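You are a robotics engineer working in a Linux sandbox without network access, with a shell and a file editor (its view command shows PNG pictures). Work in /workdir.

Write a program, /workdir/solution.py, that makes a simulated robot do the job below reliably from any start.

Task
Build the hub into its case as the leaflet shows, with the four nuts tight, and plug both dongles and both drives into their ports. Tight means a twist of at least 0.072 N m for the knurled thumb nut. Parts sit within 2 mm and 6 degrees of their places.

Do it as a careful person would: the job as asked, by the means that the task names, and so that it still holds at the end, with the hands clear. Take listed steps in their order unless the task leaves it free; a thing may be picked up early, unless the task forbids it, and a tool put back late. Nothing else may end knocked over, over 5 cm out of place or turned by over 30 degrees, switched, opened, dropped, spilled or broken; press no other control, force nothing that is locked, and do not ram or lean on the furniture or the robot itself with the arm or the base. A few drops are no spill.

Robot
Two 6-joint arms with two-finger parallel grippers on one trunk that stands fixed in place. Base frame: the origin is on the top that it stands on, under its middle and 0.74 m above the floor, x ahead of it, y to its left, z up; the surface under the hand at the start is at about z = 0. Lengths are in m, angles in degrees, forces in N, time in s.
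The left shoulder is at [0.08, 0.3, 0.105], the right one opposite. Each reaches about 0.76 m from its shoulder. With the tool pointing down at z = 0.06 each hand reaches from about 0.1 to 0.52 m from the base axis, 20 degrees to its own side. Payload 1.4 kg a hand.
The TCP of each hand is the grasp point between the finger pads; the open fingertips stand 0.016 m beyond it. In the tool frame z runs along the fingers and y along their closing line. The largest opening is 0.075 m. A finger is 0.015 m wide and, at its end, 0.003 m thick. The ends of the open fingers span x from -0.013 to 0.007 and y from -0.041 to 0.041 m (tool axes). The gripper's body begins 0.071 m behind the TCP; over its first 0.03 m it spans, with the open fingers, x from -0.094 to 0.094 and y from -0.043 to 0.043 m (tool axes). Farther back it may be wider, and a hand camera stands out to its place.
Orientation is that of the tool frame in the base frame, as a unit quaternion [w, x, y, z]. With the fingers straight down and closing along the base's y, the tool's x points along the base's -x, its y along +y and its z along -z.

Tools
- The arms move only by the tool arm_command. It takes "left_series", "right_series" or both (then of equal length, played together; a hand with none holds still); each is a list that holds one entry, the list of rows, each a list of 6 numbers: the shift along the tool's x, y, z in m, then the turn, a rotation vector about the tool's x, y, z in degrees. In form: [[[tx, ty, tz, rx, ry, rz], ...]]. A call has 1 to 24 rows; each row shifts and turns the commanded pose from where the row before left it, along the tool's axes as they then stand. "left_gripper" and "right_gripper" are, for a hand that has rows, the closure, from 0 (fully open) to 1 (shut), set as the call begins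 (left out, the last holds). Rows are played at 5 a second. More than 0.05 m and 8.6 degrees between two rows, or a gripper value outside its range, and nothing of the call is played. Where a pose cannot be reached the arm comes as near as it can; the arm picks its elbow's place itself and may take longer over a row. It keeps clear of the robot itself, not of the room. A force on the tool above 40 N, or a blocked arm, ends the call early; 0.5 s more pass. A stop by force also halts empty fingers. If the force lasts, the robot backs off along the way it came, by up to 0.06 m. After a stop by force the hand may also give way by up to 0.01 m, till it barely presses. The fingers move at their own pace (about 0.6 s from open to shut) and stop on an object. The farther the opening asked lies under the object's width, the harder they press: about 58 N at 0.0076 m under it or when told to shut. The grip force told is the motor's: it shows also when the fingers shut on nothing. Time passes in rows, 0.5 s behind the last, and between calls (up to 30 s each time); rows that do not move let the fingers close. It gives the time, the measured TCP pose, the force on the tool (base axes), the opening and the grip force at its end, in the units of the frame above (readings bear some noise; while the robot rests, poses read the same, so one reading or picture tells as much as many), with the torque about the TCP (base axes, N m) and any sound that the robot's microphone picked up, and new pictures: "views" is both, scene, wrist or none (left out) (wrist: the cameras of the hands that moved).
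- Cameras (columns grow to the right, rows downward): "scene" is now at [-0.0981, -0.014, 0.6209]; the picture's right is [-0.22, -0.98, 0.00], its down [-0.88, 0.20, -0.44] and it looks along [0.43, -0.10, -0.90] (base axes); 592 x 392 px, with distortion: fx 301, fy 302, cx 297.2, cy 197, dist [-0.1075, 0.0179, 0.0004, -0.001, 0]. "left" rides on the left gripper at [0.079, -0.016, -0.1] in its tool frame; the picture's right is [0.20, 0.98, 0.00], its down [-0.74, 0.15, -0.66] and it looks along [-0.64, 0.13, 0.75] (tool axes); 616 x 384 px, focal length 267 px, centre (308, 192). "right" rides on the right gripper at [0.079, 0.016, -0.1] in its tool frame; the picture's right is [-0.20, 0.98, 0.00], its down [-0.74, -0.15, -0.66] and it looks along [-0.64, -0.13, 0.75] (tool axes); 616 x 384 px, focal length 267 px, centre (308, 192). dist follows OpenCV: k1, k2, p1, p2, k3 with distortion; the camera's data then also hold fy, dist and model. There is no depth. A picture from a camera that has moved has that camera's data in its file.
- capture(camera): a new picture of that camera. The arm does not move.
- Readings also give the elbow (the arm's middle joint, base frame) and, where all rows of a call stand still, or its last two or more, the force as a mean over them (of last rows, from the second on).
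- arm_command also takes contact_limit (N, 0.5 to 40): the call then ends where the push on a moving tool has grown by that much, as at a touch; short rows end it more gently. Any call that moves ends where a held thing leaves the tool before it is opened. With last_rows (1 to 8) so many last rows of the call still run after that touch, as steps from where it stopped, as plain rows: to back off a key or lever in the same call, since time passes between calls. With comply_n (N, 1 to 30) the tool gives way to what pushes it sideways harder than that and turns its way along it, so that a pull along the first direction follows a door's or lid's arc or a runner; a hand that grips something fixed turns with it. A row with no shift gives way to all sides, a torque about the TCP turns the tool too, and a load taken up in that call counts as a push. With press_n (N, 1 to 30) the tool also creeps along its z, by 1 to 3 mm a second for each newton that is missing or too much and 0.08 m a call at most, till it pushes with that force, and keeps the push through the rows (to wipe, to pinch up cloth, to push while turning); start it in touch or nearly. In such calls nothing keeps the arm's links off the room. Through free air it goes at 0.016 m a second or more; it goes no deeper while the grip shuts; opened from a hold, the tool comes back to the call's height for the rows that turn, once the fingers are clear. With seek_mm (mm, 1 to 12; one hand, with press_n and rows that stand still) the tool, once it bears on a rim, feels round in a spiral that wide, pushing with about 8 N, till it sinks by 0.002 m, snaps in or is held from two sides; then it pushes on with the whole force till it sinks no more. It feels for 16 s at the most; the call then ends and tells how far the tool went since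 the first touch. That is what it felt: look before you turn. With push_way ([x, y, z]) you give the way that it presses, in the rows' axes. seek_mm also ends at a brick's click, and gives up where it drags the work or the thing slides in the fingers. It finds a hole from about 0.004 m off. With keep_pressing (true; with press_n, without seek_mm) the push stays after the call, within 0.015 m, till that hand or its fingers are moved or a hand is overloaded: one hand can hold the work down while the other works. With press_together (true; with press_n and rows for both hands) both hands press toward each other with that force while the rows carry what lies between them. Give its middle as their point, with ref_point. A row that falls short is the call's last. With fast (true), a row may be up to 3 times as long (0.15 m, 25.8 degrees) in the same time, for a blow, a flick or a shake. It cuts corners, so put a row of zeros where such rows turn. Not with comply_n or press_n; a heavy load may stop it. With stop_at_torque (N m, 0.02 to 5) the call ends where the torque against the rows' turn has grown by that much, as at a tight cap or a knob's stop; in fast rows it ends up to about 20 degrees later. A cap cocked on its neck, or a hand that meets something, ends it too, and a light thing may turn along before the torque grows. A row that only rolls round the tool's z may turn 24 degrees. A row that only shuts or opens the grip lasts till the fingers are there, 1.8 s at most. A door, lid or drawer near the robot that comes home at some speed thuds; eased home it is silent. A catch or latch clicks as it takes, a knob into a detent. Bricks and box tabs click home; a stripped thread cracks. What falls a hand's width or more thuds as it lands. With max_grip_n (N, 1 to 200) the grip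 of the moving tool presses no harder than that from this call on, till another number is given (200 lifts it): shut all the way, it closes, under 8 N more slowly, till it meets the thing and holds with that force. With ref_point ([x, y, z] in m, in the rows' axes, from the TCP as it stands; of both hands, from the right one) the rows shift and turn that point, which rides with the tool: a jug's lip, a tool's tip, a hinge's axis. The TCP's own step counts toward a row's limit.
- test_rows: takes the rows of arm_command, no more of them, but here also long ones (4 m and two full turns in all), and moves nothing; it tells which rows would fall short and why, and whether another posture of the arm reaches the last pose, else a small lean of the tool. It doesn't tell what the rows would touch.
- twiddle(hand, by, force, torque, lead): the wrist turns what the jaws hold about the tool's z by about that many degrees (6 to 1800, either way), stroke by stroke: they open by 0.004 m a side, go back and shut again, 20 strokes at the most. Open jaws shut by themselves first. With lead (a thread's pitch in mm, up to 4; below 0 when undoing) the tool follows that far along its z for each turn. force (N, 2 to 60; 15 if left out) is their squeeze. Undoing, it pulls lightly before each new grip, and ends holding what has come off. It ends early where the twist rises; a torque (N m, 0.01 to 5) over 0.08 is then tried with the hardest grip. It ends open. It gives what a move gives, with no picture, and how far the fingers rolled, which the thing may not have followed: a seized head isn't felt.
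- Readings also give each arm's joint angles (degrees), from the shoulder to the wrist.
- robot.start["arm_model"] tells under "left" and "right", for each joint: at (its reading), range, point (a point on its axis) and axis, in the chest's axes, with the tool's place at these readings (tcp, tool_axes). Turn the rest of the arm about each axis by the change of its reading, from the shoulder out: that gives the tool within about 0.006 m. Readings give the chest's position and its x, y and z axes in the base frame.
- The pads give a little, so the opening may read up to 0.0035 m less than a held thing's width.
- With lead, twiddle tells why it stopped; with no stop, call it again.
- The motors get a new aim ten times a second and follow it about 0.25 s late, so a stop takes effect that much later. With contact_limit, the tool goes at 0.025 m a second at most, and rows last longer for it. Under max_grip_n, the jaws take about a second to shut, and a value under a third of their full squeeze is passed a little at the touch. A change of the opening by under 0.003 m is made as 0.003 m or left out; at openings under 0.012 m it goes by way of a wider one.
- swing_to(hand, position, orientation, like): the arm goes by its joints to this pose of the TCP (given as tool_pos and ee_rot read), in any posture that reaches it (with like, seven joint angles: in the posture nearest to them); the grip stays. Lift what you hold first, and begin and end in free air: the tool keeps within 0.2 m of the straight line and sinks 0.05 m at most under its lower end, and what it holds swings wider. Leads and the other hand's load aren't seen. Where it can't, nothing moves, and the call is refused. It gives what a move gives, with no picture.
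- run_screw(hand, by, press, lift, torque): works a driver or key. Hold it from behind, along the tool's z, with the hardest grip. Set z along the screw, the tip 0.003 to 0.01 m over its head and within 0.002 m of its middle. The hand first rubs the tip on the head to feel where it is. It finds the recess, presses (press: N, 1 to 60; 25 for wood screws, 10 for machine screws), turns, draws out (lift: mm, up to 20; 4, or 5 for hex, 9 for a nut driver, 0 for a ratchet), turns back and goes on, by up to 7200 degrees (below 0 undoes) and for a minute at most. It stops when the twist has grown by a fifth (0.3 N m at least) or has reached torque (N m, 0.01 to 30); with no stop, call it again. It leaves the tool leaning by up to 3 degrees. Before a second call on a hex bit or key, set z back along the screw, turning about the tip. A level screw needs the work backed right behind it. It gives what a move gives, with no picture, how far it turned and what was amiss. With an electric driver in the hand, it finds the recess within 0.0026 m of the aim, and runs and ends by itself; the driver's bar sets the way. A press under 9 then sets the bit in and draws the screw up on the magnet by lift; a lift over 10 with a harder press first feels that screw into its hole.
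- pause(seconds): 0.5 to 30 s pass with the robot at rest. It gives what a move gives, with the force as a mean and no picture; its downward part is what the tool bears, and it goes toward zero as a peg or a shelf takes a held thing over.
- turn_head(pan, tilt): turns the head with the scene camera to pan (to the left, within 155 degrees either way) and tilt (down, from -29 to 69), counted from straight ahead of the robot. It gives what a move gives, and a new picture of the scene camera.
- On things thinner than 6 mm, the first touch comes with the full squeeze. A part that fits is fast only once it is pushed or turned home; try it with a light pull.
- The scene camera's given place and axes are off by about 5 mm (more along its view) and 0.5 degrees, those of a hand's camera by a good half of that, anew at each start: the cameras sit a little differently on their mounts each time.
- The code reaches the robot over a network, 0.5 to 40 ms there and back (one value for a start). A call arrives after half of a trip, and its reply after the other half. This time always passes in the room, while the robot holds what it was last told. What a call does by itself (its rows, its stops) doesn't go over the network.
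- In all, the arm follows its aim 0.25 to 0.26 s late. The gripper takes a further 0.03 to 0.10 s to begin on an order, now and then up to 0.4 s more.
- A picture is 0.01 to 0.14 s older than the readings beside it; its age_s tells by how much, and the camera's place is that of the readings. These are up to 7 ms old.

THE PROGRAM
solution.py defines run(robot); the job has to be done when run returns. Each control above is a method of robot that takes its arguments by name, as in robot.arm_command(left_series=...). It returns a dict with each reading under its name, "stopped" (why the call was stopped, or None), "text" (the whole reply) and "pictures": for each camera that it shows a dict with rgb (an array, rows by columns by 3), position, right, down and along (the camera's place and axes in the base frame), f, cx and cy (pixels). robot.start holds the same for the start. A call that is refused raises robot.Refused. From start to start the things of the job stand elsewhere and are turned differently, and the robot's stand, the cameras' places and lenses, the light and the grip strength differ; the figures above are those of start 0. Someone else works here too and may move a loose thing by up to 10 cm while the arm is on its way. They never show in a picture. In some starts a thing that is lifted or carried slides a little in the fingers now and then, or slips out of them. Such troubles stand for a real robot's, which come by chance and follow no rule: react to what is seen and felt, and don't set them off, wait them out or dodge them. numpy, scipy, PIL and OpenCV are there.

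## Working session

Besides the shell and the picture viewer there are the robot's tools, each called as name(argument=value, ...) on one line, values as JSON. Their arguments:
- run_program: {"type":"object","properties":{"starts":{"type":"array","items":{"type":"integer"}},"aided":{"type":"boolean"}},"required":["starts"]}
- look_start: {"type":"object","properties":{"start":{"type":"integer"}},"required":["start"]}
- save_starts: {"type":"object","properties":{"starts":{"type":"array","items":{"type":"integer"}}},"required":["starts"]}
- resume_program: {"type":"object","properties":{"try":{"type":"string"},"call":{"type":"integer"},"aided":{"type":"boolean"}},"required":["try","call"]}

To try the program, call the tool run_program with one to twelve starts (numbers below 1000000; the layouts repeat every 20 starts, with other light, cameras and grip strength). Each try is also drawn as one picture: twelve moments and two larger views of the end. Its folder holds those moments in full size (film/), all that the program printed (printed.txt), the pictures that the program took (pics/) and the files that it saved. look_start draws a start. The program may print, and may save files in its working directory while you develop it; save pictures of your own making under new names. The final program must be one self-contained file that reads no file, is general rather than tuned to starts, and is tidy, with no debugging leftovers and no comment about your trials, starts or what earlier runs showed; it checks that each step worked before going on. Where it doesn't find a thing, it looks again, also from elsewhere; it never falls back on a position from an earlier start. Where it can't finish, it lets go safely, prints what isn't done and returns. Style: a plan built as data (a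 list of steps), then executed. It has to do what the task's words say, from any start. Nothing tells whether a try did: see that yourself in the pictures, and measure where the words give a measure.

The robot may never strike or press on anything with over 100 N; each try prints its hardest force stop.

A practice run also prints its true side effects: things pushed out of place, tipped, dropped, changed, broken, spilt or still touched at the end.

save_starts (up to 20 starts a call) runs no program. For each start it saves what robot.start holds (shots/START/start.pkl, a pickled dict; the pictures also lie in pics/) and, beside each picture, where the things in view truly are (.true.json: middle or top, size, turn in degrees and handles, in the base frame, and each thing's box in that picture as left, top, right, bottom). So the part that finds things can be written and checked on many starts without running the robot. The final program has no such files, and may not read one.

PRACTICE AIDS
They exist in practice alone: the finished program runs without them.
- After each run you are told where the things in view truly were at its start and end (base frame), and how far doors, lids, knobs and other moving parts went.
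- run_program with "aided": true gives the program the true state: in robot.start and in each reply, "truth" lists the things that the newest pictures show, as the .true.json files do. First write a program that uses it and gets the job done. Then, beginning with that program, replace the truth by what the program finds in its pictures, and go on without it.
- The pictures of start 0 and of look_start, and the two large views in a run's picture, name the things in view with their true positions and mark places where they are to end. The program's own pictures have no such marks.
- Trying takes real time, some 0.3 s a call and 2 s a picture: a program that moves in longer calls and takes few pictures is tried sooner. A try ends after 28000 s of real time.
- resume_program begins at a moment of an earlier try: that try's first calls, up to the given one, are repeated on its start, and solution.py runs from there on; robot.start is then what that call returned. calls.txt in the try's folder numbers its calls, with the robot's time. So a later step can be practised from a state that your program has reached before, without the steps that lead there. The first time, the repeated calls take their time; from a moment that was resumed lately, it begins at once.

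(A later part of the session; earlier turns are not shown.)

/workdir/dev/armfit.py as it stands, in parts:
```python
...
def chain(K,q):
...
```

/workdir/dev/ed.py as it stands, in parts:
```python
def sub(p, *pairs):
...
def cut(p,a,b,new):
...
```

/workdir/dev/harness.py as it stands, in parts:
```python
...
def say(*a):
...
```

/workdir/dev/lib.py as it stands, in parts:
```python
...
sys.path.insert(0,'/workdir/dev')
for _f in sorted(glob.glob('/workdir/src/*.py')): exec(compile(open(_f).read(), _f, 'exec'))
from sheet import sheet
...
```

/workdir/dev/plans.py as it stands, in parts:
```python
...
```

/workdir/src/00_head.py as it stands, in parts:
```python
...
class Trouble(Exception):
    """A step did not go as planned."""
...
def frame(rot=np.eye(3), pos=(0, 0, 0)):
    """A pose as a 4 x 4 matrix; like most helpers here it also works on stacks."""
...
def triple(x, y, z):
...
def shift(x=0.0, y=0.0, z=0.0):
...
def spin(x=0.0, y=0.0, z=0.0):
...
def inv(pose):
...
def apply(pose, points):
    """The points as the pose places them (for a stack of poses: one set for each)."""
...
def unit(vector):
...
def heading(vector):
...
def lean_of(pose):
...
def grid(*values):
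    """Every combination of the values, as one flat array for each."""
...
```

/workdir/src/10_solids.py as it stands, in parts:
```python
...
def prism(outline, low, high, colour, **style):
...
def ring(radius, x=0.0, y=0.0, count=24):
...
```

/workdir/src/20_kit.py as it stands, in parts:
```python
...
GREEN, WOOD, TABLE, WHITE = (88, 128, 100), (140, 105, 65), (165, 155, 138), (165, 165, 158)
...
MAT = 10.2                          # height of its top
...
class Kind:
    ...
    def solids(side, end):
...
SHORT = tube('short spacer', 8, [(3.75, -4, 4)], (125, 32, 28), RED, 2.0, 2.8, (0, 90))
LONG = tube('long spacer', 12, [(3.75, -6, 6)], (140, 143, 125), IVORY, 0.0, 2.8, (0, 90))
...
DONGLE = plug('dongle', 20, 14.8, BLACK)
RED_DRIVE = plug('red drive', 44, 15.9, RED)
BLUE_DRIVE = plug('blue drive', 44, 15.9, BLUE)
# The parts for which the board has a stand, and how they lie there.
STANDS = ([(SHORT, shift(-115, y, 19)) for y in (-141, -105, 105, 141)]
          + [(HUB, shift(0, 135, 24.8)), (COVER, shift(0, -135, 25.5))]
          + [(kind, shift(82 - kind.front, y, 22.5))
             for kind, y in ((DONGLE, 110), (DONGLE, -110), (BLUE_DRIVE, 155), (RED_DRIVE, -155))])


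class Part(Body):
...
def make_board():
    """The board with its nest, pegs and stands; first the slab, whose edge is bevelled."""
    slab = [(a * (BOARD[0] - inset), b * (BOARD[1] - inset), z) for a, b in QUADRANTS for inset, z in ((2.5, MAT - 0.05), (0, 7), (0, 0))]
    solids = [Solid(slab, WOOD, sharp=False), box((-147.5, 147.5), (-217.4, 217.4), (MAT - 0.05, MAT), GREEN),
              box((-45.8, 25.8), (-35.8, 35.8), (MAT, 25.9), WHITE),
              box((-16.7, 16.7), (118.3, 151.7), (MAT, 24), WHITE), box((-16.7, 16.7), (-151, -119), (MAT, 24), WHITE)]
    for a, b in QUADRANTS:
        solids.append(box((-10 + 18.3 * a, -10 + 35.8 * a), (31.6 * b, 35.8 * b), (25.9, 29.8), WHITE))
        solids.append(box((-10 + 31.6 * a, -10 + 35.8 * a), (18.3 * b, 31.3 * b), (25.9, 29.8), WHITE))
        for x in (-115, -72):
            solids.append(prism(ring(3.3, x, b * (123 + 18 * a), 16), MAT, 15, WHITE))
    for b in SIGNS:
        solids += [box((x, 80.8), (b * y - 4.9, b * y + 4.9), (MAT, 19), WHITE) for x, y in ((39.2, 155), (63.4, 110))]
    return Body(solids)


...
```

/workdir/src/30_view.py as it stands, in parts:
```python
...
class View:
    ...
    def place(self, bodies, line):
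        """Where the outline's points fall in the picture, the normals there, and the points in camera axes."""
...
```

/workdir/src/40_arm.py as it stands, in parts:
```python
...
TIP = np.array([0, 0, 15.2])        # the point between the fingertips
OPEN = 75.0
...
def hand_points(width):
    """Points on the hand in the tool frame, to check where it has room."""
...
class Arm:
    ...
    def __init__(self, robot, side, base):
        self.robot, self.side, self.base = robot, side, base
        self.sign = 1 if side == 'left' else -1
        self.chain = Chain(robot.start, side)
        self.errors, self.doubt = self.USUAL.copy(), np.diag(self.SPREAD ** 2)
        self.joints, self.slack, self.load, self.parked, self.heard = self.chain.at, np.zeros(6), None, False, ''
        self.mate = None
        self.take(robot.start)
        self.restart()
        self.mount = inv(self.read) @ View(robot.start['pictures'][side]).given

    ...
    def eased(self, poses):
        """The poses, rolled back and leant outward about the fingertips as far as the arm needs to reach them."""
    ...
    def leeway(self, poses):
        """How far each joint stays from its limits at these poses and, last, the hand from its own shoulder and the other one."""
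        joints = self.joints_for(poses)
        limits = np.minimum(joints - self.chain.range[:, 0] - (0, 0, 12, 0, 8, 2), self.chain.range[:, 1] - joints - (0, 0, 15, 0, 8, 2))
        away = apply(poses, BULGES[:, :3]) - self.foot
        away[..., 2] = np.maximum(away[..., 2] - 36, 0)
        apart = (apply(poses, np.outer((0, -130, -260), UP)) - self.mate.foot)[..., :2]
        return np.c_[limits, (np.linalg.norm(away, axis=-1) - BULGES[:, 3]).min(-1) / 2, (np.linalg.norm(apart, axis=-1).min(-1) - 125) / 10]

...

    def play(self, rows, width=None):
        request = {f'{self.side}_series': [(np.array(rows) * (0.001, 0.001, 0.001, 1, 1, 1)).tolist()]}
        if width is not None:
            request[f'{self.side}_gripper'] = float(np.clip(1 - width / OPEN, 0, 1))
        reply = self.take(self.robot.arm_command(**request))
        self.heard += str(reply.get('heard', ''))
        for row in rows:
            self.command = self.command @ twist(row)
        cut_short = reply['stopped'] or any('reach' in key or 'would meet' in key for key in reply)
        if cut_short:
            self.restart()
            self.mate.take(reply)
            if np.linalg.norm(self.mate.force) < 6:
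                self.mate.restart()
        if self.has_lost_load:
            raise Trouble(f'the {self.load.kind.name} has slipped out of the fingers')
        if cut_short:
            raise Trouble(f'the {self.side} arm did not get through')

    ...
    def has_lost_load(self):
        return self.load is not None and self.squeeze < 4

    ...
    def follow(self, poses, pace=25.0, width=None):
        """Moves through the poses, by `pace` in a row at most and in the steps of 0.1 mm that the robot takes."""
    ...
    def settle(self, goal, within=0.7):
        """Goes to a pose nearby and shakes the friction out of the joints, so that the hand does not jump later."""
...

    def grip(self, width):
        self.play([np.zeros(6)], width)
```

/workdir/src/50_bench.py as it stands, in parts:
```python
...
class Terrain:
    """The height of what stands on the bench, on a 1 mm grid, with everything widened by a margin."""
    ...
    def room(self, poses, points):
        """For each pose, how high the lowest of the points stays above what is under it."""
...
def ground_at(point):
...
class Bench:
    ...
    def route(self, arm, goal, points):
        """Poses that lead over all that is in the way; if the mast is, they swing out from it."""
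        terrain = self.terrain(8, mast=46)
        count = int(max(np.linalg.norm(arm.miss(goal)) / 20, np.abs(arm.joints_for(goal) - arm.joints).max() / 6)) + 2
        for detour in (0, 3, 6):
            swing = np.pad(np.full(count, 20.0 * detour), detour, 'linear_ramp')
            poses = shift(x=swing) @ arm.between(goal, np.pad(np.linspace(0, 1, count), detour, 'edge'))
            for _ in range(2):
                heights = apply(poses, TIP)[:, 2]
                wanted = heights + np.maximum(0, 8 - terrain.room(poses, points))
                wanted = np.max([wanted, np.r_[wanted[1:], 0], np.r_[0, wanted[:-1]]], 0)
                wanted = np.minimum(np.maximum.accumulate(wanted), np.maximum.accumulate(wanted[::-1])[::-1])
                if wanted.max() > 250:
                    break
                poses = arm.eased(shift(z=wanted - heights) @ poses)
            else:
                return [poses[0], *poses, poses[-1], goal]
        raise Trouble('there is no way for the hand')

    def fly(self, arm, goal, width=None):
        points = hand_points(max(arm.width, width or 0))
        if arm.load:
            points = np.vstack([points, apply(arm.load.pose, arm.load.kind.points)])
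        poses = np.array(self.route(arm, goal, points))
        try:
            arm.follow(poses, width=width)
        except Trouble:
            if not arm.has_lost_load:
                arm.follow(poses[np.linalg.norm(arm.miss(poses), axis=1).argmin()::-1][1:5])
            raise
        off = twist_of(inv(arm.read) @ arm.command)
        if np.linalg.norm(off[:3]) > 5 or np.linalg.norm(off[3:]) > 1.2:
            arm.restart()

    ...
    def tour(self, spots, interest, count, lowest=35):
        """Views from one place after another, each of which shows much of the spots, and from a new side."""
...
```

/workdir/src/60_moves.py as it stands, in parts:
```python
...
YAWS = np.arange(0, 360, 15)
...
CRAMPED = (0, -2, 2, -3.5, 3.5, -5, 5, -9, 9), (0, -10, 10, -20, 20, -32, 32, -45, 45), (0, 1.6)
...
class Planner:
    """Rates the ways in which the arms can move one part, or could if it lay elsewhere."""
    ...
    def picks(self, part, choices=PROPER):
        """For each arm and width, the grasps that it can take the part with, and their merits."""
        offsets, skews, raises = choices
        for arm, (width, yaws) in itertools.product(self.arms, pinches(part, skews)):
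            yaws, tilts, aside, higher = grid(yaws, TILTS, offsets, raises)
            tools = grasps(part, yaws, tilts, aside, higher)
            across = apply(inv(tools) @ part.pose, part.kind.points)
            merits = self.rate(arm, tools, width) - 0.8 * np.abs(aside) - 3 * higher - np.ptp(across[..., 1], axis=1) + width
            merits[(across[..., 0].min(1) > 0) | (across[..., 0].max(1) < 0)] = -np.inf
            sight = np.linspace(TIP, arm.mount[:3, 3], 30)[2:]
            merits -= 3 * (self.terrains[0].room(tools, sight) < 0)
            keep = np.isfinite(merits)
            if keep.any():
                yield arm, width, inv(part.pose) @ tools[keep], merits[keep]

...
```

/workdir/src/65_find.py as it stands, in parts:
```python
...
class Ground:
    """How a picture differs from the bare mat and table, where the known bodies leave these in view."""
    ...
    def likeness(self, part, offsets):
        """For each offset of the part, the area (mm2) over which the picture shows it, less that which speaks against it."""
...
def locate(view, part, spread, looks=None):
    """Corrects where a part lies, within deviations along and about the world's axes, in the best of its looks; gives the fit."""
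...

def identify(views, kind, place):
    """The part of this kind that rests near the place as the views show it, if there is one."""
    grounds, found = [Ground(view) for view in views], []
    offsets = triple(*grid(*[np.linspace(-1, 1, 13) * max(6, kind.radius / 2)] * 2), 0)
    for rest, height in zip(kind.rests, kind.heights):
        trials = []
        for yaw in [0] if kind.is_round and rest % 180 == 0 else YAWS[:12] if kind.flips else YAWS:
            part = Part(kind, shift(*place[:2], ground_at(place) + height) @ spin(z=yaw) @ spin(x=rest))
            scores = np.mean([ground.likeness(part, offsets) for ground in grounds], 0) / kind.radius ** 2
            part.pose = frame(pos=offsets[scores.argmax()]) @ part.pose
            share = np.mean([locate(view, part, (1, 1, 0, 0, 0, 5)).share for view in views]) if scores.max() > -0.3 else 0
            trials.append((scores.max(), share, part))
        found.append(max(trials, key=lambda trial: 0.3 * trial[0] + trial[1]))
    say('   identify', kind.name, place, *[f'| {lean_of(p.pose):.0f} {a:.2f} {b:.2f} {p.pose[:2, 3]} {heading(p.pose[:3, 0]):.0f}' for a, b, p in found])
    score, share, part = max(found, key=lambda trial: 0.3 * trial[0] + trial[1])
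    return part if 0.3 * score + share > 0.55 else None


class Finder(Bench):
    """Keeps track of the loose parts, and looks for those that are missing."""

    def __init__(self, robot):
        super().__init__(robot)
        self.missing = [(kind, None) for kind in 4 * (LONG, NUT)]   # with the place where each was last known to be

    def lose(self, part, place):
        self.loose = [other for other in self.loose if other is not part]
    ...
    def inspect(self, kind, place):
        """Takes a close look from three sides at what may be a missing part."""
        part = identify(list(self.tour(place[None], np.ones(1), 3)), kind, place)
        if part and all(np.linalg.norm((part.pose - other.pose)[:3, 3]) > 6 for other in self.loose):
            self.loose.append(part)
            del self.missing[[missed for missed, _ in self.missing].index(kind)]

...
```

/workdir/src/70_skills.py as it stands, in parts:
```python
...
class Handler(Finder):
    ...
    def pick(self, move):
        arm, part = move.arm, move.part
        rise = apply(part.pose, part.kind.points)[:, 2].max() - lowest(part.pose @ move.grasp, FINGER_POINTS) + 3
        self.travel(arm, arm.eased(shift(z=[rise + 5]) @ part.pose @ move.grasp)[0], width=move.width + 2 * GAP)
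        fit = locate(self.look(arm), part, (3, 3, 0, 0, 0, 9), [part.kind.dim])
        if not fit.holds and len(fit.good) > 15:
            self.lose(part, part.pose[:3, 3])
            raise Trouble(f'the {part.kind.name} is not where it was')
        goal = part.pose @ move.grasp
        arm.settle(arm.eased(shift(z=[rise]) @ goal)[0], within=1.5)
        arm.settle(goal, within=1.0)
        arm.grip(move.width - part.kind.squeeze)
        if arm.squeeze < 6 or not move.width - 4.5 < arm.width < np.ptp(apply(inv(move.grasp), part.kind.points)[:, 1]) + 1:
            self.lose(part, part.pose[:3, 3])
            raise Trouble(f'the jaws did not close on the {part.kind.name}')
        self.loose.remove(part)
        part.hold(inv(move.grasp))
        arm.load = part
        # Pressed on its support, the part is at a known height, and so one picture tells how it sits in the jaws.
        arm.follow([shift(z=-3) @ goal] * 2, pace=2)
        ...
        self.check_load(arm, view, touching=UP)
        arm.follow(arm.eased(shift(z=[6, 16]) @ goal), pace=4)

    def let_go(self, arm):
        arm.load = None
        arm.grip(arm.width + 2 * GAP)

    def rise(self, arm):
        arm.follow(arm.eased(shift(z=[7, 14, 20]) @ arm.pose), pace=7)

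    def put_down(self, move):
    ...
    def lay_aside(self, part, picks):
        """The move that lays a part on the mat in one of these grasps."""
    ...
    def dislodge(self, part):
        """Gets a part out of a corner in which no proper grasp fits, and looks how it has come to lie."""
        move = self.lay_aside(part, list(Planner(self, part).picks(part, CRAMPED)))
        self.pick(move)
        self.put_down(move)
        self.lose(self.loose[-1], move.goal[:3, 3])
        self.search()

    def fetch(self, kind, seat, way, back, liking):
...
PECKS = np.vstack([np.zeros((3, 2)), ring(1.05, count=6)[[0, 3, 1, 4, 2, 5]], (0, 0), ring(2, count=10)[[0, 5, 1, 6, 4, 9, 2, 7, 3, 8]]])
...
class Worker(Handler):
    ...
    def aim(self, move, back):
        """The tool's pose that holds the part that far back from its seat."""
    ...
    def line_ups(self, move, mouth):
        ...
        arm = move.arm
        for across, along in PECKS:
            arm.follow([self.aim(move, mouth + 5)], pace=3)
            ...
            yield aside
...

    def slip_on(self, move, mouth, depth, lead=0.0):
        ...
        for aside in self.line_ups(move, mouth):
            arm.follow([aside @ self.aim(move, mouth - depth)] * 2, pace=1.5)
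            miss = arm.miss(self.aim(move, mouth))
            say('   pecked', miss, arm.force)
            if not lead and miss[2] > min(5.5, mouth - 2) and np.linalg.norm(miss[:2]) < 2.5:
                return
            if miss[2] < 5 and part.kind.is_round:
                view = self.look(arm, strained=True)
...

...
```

```bash
cd /workdir && grep -h "identify" runs/03[012]_*/log.txt runs/029_*/log.txt | python -c "
import sys,re
import numpy as np
rows=[]
for l in sys.stdin:
    name=l.split('identify')[1].split('[')[0].strip()
    tr=[t.split() for t in l.split('|')[1:]]
    b=max(tr,key=lambda t:0.3*float(t[1])+float(t[2]))
    rows.append((name,float(b[1]),float(b[2])))
for n in sorted(set(r[0] for r in rows)):
    a=sorted([(r[1],r[2]) for r in rows if r[0]==n and 0.3*r[1]+r[2]>0.45])
    print(n,len(a),a[:22])
"
cat > /tmp/e.py <<'E'
exec(open('/workdir/dev/ed.py').read())
S='/workdir/src/'
sub(S+'40_arm.py',
("""self.joints, self.slack, self.load, self.parked, self.heard = self.chain.at, np.zeros(6), None, False, ''
        self.mate = None
""","""self.joints, self.slack = self.chain.at, np.zeros(6)
        self.mate, self.load, self.parked, self.asked_width, self.heard = None, None, False, OPEN, ''
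"""),
("(np.linalg.norm(apart, axis=-1).min(-1) - 125) / 10]","(np.linalg.norm(apart, axis=-1).min(-1) - 135) / 10]"),
("""    def play(self, rows, width=None):
        request = {f'{self.side}_series': [(np.array(rows) * (0.001, 0.001, 0.001, 1, 1, 1)).tolist()]}
        if width is not None:
            request[f'{self.side}_gripper'] = float(np.clip(1 - width / OPEN, 0, 1))
""","""    def play(self, rows, width=None, **request):
        request[f'{self.side}_series'] = [(np.array(rows) * (0.001, 0.001, 0.001, 1, 1, 1)).tolist()]
        if width is not None:
            self.asked_width = float(np.clip(width, 0, OPEN))
            request[f'{self.side}_gripper'] = 1 - self.asked_width / OPEN
"""),
("return self.load is not None and self.squeeze < 4","return self.load is not None and self.squeeze < 4 and self.width < self.asked_width + 0.8"),
("""    def grip(self, width):
        self.play([np.zeros(6)], width)
""","""    def grip(self, width, slowly=False):
        if slowly:
            self.play([np.zeros(6)], width, max_grip_n=4)
        self.play([np.zeros(6)], width, max_grip_n=200)
"""))
sub(S+'50_bench.py',
("""            for _ in range(2):
                heights = apply(poses, TIP)[:, 2]
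""","""            outward = 2 * np.maximum(3 - arm.leeway(poses[1:-1])[:, 6:7], 0) * unit((poses[1:-1, :3, 3] - arm.foot) * (1, 1, 0))
            poses[1:-1, :3, 3] += outward
            for _ in range(2):
                heights = apply(poses, TIP)[:, 2]
"""),
("""        points = hand_points(max(arm.width, width or 0))
""","""        \"\"\"Goes to the goal by its route. The jaws take the new width only once they are clear of everything.\"\"\"
        changes = width is not None and abs(width - arm.width) > 1
        points = np.vstack([hand_points(each) for each in (np.linspace(arm.width, width, 3) if changes else [arm.width])])
"""),
("""            arm.follow(poses, width=width)
""","""            if changes:
                arm.follow(poses[:1])
            arm.follow(poses[int(changes):], width=width)
"""))
sub(S+'20_kit.py',
("""STANDS = ([(SHORT, shift(-115, y, 19)) for y in (-141, -105, 105, 141)]
""","""PEGS = list(itertools.product((-115, -72), (-141, -105, 105, 141)))
STANDS = ([(SHORT, shift(x, y, 19)) for x, y in PEGS[:4]]
"""),
("""((DONGLE, 110), (DONGLE, -110), (BLUE_DRIVE, 155), (RED_DRIVE, -155))])
""","""((DONGLE, 110), (DONGLE, -110), (BLUE_DRIVE, 155), (RED_DRIVE, -155))])
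SPARE_STANDS = [(LONG, shift(x, y, 21)) for x, y in PEGS[4:]]
"""),
("""        for x in (-115, -72):
            solids.append(prism(ring(3.3, x, b * (123 + 18 * a), 16), MAT, 15, WHITE))
""","""    solids += [prism(ring(3.3, x, y, 16), MAT, 15, WHITE) for x, y in PEGS]
"""))
cut(S+'65_find.py','def identify(','class Finder','''def guesses(kind, place):
    """The poses in which a part may rest near the place, on the ground or on a stand, and how far it may be from each."""
    for rest, height in zip(kind.rests, kind.heights):
        for yaw in [0] if kind.is_round and rest % 180 == 0 else YAWS[:12] if kind.flips else YAWS:
            yield shift(*place[:2], ground_at(place) + height) @ spin(z=yaw) @ spin(x=rest), max(6, kind.radius / 2)
    for other, pose in STANDS + SPARE_STANDS:
        if other is kind and np.linalg.norm(pose[:2, 3] - place[:2]) < 25 + kind.radius / 2:
            yield pose, 1.5


def identify(views, kind, place):
    """The part of this kind that rests near the place as the views show it, if there is one."""
    grounds, best, merit = [Ground(view) for view in views], None, 0.55
    log = []
    for pose, reach in guesses(kind, place):
        offsets = triple(*grid(*[np.linspace(-reach, reach, 13)] * 2), 0)
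        scores = np.mean([ground.likeness(Part(kind, pose), offsets) for ground in grounds], 0) / kind.radius ** 2
        if scores.max() > -0.3:
            part = Part(kind, frame(pos=offsets[scores.argmax()]) @ pose)
            share = np.mean([locate(view, part, (1, 1, 0, 0, 0, 5)).share for view in views])
            log.append((scores.max(), share, part))
            if share + 0.3 * scores.max() > merit:
                best, merit = part, share + 0.3 * scores.max()
    say('   identify', kind.name, place, *[f'| {lean_of(p.pose):.0f} {a:.2f} {b:.2f} {p.pose[:3, 3]} {heading(p.pose[:3, 0]):.0f}' for a, b, p in sorted(log, key=lambda t: -0.3 * t[0] - t[1])[:2]])
    return best


''')
sub(S+'65_find.py',
("""        part = identify(list(self.tour(place[None], np.ones(1), 3)), kind, place)
        if part and all(np.linalg.norm((part.pose - other.pose)[:3, 3]) > 6 for other in self.loose):
""","""        views = list(self.tour(place[None], np.ones(1), 3))
        part = identify(views, kind, place) if views else None
        if part and Terrain(self.loose + [self.case], 2).room(part.pose, np.zeros((1, 3))) > 0:
"""))
sub(S+'60_moves.py',
("""            merits[(across[..., 0].min(1) > 0)""","""            merits -= 0.1 * part.kind.is_round * np.maximum(tilts - 20, 0)
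            merits[(across[..., 0].min(1) > 0)"""))
sub(S+'70_skills.py',
("""        goal = part.pose @ move.grasp
        arm.settle(arm.eased""","""        place, goal = part.pose, part.pose @ move.grasp
        arm.settle(arm.eased"""),
("arm.grip(move.width - part.kind.squeeze)","arm.grip(move.width - part.kind.squeeze, slowly=part.kind in (SHORT, LONG))"),
("""        arm.follow(arm.eased(shift(z=[6, 16]) @ goal), pace=4)
""","""        arm.follow(arm.eased(shift(z=[6, 16]) @ goal), pace=4)
        if arm.force[2] < -6.5:
            arm.follow([goal] * 2, pace=4)
            self.let_go(arm)
            self.loose.append(Part(part.kind, place))
            raise Trouble(f'the {part.kind.name} sticks where it is')
        if np.linalg.norm((part.pose - inv(move.grasp))[:3, 3]) > 4:
            raise Trouble(f'the {part.kind.name} sits badly in the jaws')
"""),
("""        move = self.lay_aside(part, list(Planner(self, part).picks(part, CRAMPED)))
""","""        try:
            move = self.lay_aside(part, list(Planner(self, part).picks(part, CRAMPED)))
        except Trouble:
            self.lose(part, part.pose[:3, 3])
            raise
"""),
("for across, along in PECKS:","for across, along in PECKS[:7] if move.part.kind.is_round else PECKS:"),
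("""            arm.follow([aside @ self.aim(move, mouth - depth)] * 2, pace=1.5)
            miss = arm.miss(self.aim(move, mouth))
            say('   pecked', miss, arm.force)
            if not lead and miss[2] > min(5.5, mouth - 2) and np.linalg.norm(miss[:2]) < 2.5:
                return
""","""            for further in (0, 5):
                arm.follow([aside @ self.aim(move, mouth - depth - further)] * 2, pace=1.5)
                miss = arm.miss(self.aim(move, mouth))
                say('   pecked', miss, arm.force)
                if not lead and miss[2] > min(5.5, mouth - 2) and np.linalg.norm(miss[:2]) < 2.5:
                    return
                if lead or not part.kind.is_round or not 2.5 < miss[2] < 5.5:
                    break
"""))
E
python /tmp/e.py && dev/build.sh && python dev/plans.py 2>&1 | cut -c1-170
```

```text
dongle 1 [(0.01, 0.72)]
long spacer 126 [(-0.16, 0.51), (-0.11, 0.55), (-0.01, 0.95), (-0.01, 0.95), (0.0, 0.58), (0.0, 0.94), (0.06, 0.93), (0.06, 0.94), (0.07, 0.93), (0.07, 0.94), (0.08, 0.93), (0.08, 0.93), (0.09, 0.92), (0.09, 0.93), (0.11, 0.93), (0.15, 0.8), (0.16, 0.93), (0.16, 0.94), (0.17, 0.58), (0.18, 0.92), (0.19, 0.92), (0.19, 0.94)]
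nut 129 [(0.02, 0.46), (0.07, 0.5), (0.31, 0.75), (0.32, 0.79), (0.37, 0.82), (0.46, 0.7), (0.49, 0.75), (0.49, 0.78), (0.52, 0.81), (0.55, 0.67), (0.57, 0.71), (0.58, 0.74), (0.62, 0.81), (0.62, 0.81), (0.63, 0.83), (0.64, 0.58), (0.64, 0.61), (0.64, 0.68), (0.64, 0.88), (0.65, 0.84), (0.66, 0.77), (0.67, 0.63)]
short spacer 0 []
1825 solution.py
0 [-155.84   78.09    3.75] stopover left yaw -2 tilt 34 tip z 4.0 part in tool [-0.81 -0.   16.02] merit -29.4 4.5s
2 [-154.61 -162.81    6.05] direct right yaw -0 tilt -10 tip z 6.6 part in tool [-3.97 -0.   15.03] merit -12.2 0.1s
11 [-156.39  148.64    3.75] stopover left yaw -179 tilt 10 tip z 1.8 part in tool [ 4.02  0.   12.46] merit -28.0 4.1s
11 [-154.16 -123.79    6.05] dislodge right yaw -0 tilt -10 tip z 8.2 part in tool [-3.97 -0.   16.66] merit -9.3 1.8s
13 [-205.85 -152.88    6.05] direct right yaw -30 tilt -20 tip z 7.3 part in tool [-1.03  0.   16.11] merit -8.6 0.1s
16 [-155.78  -32.48    3.75] stopover right yaw 180 tilt -5 tip z 1.1 part in tool [ 3.23  0.   12.86] merit -28.2 4.4s
```

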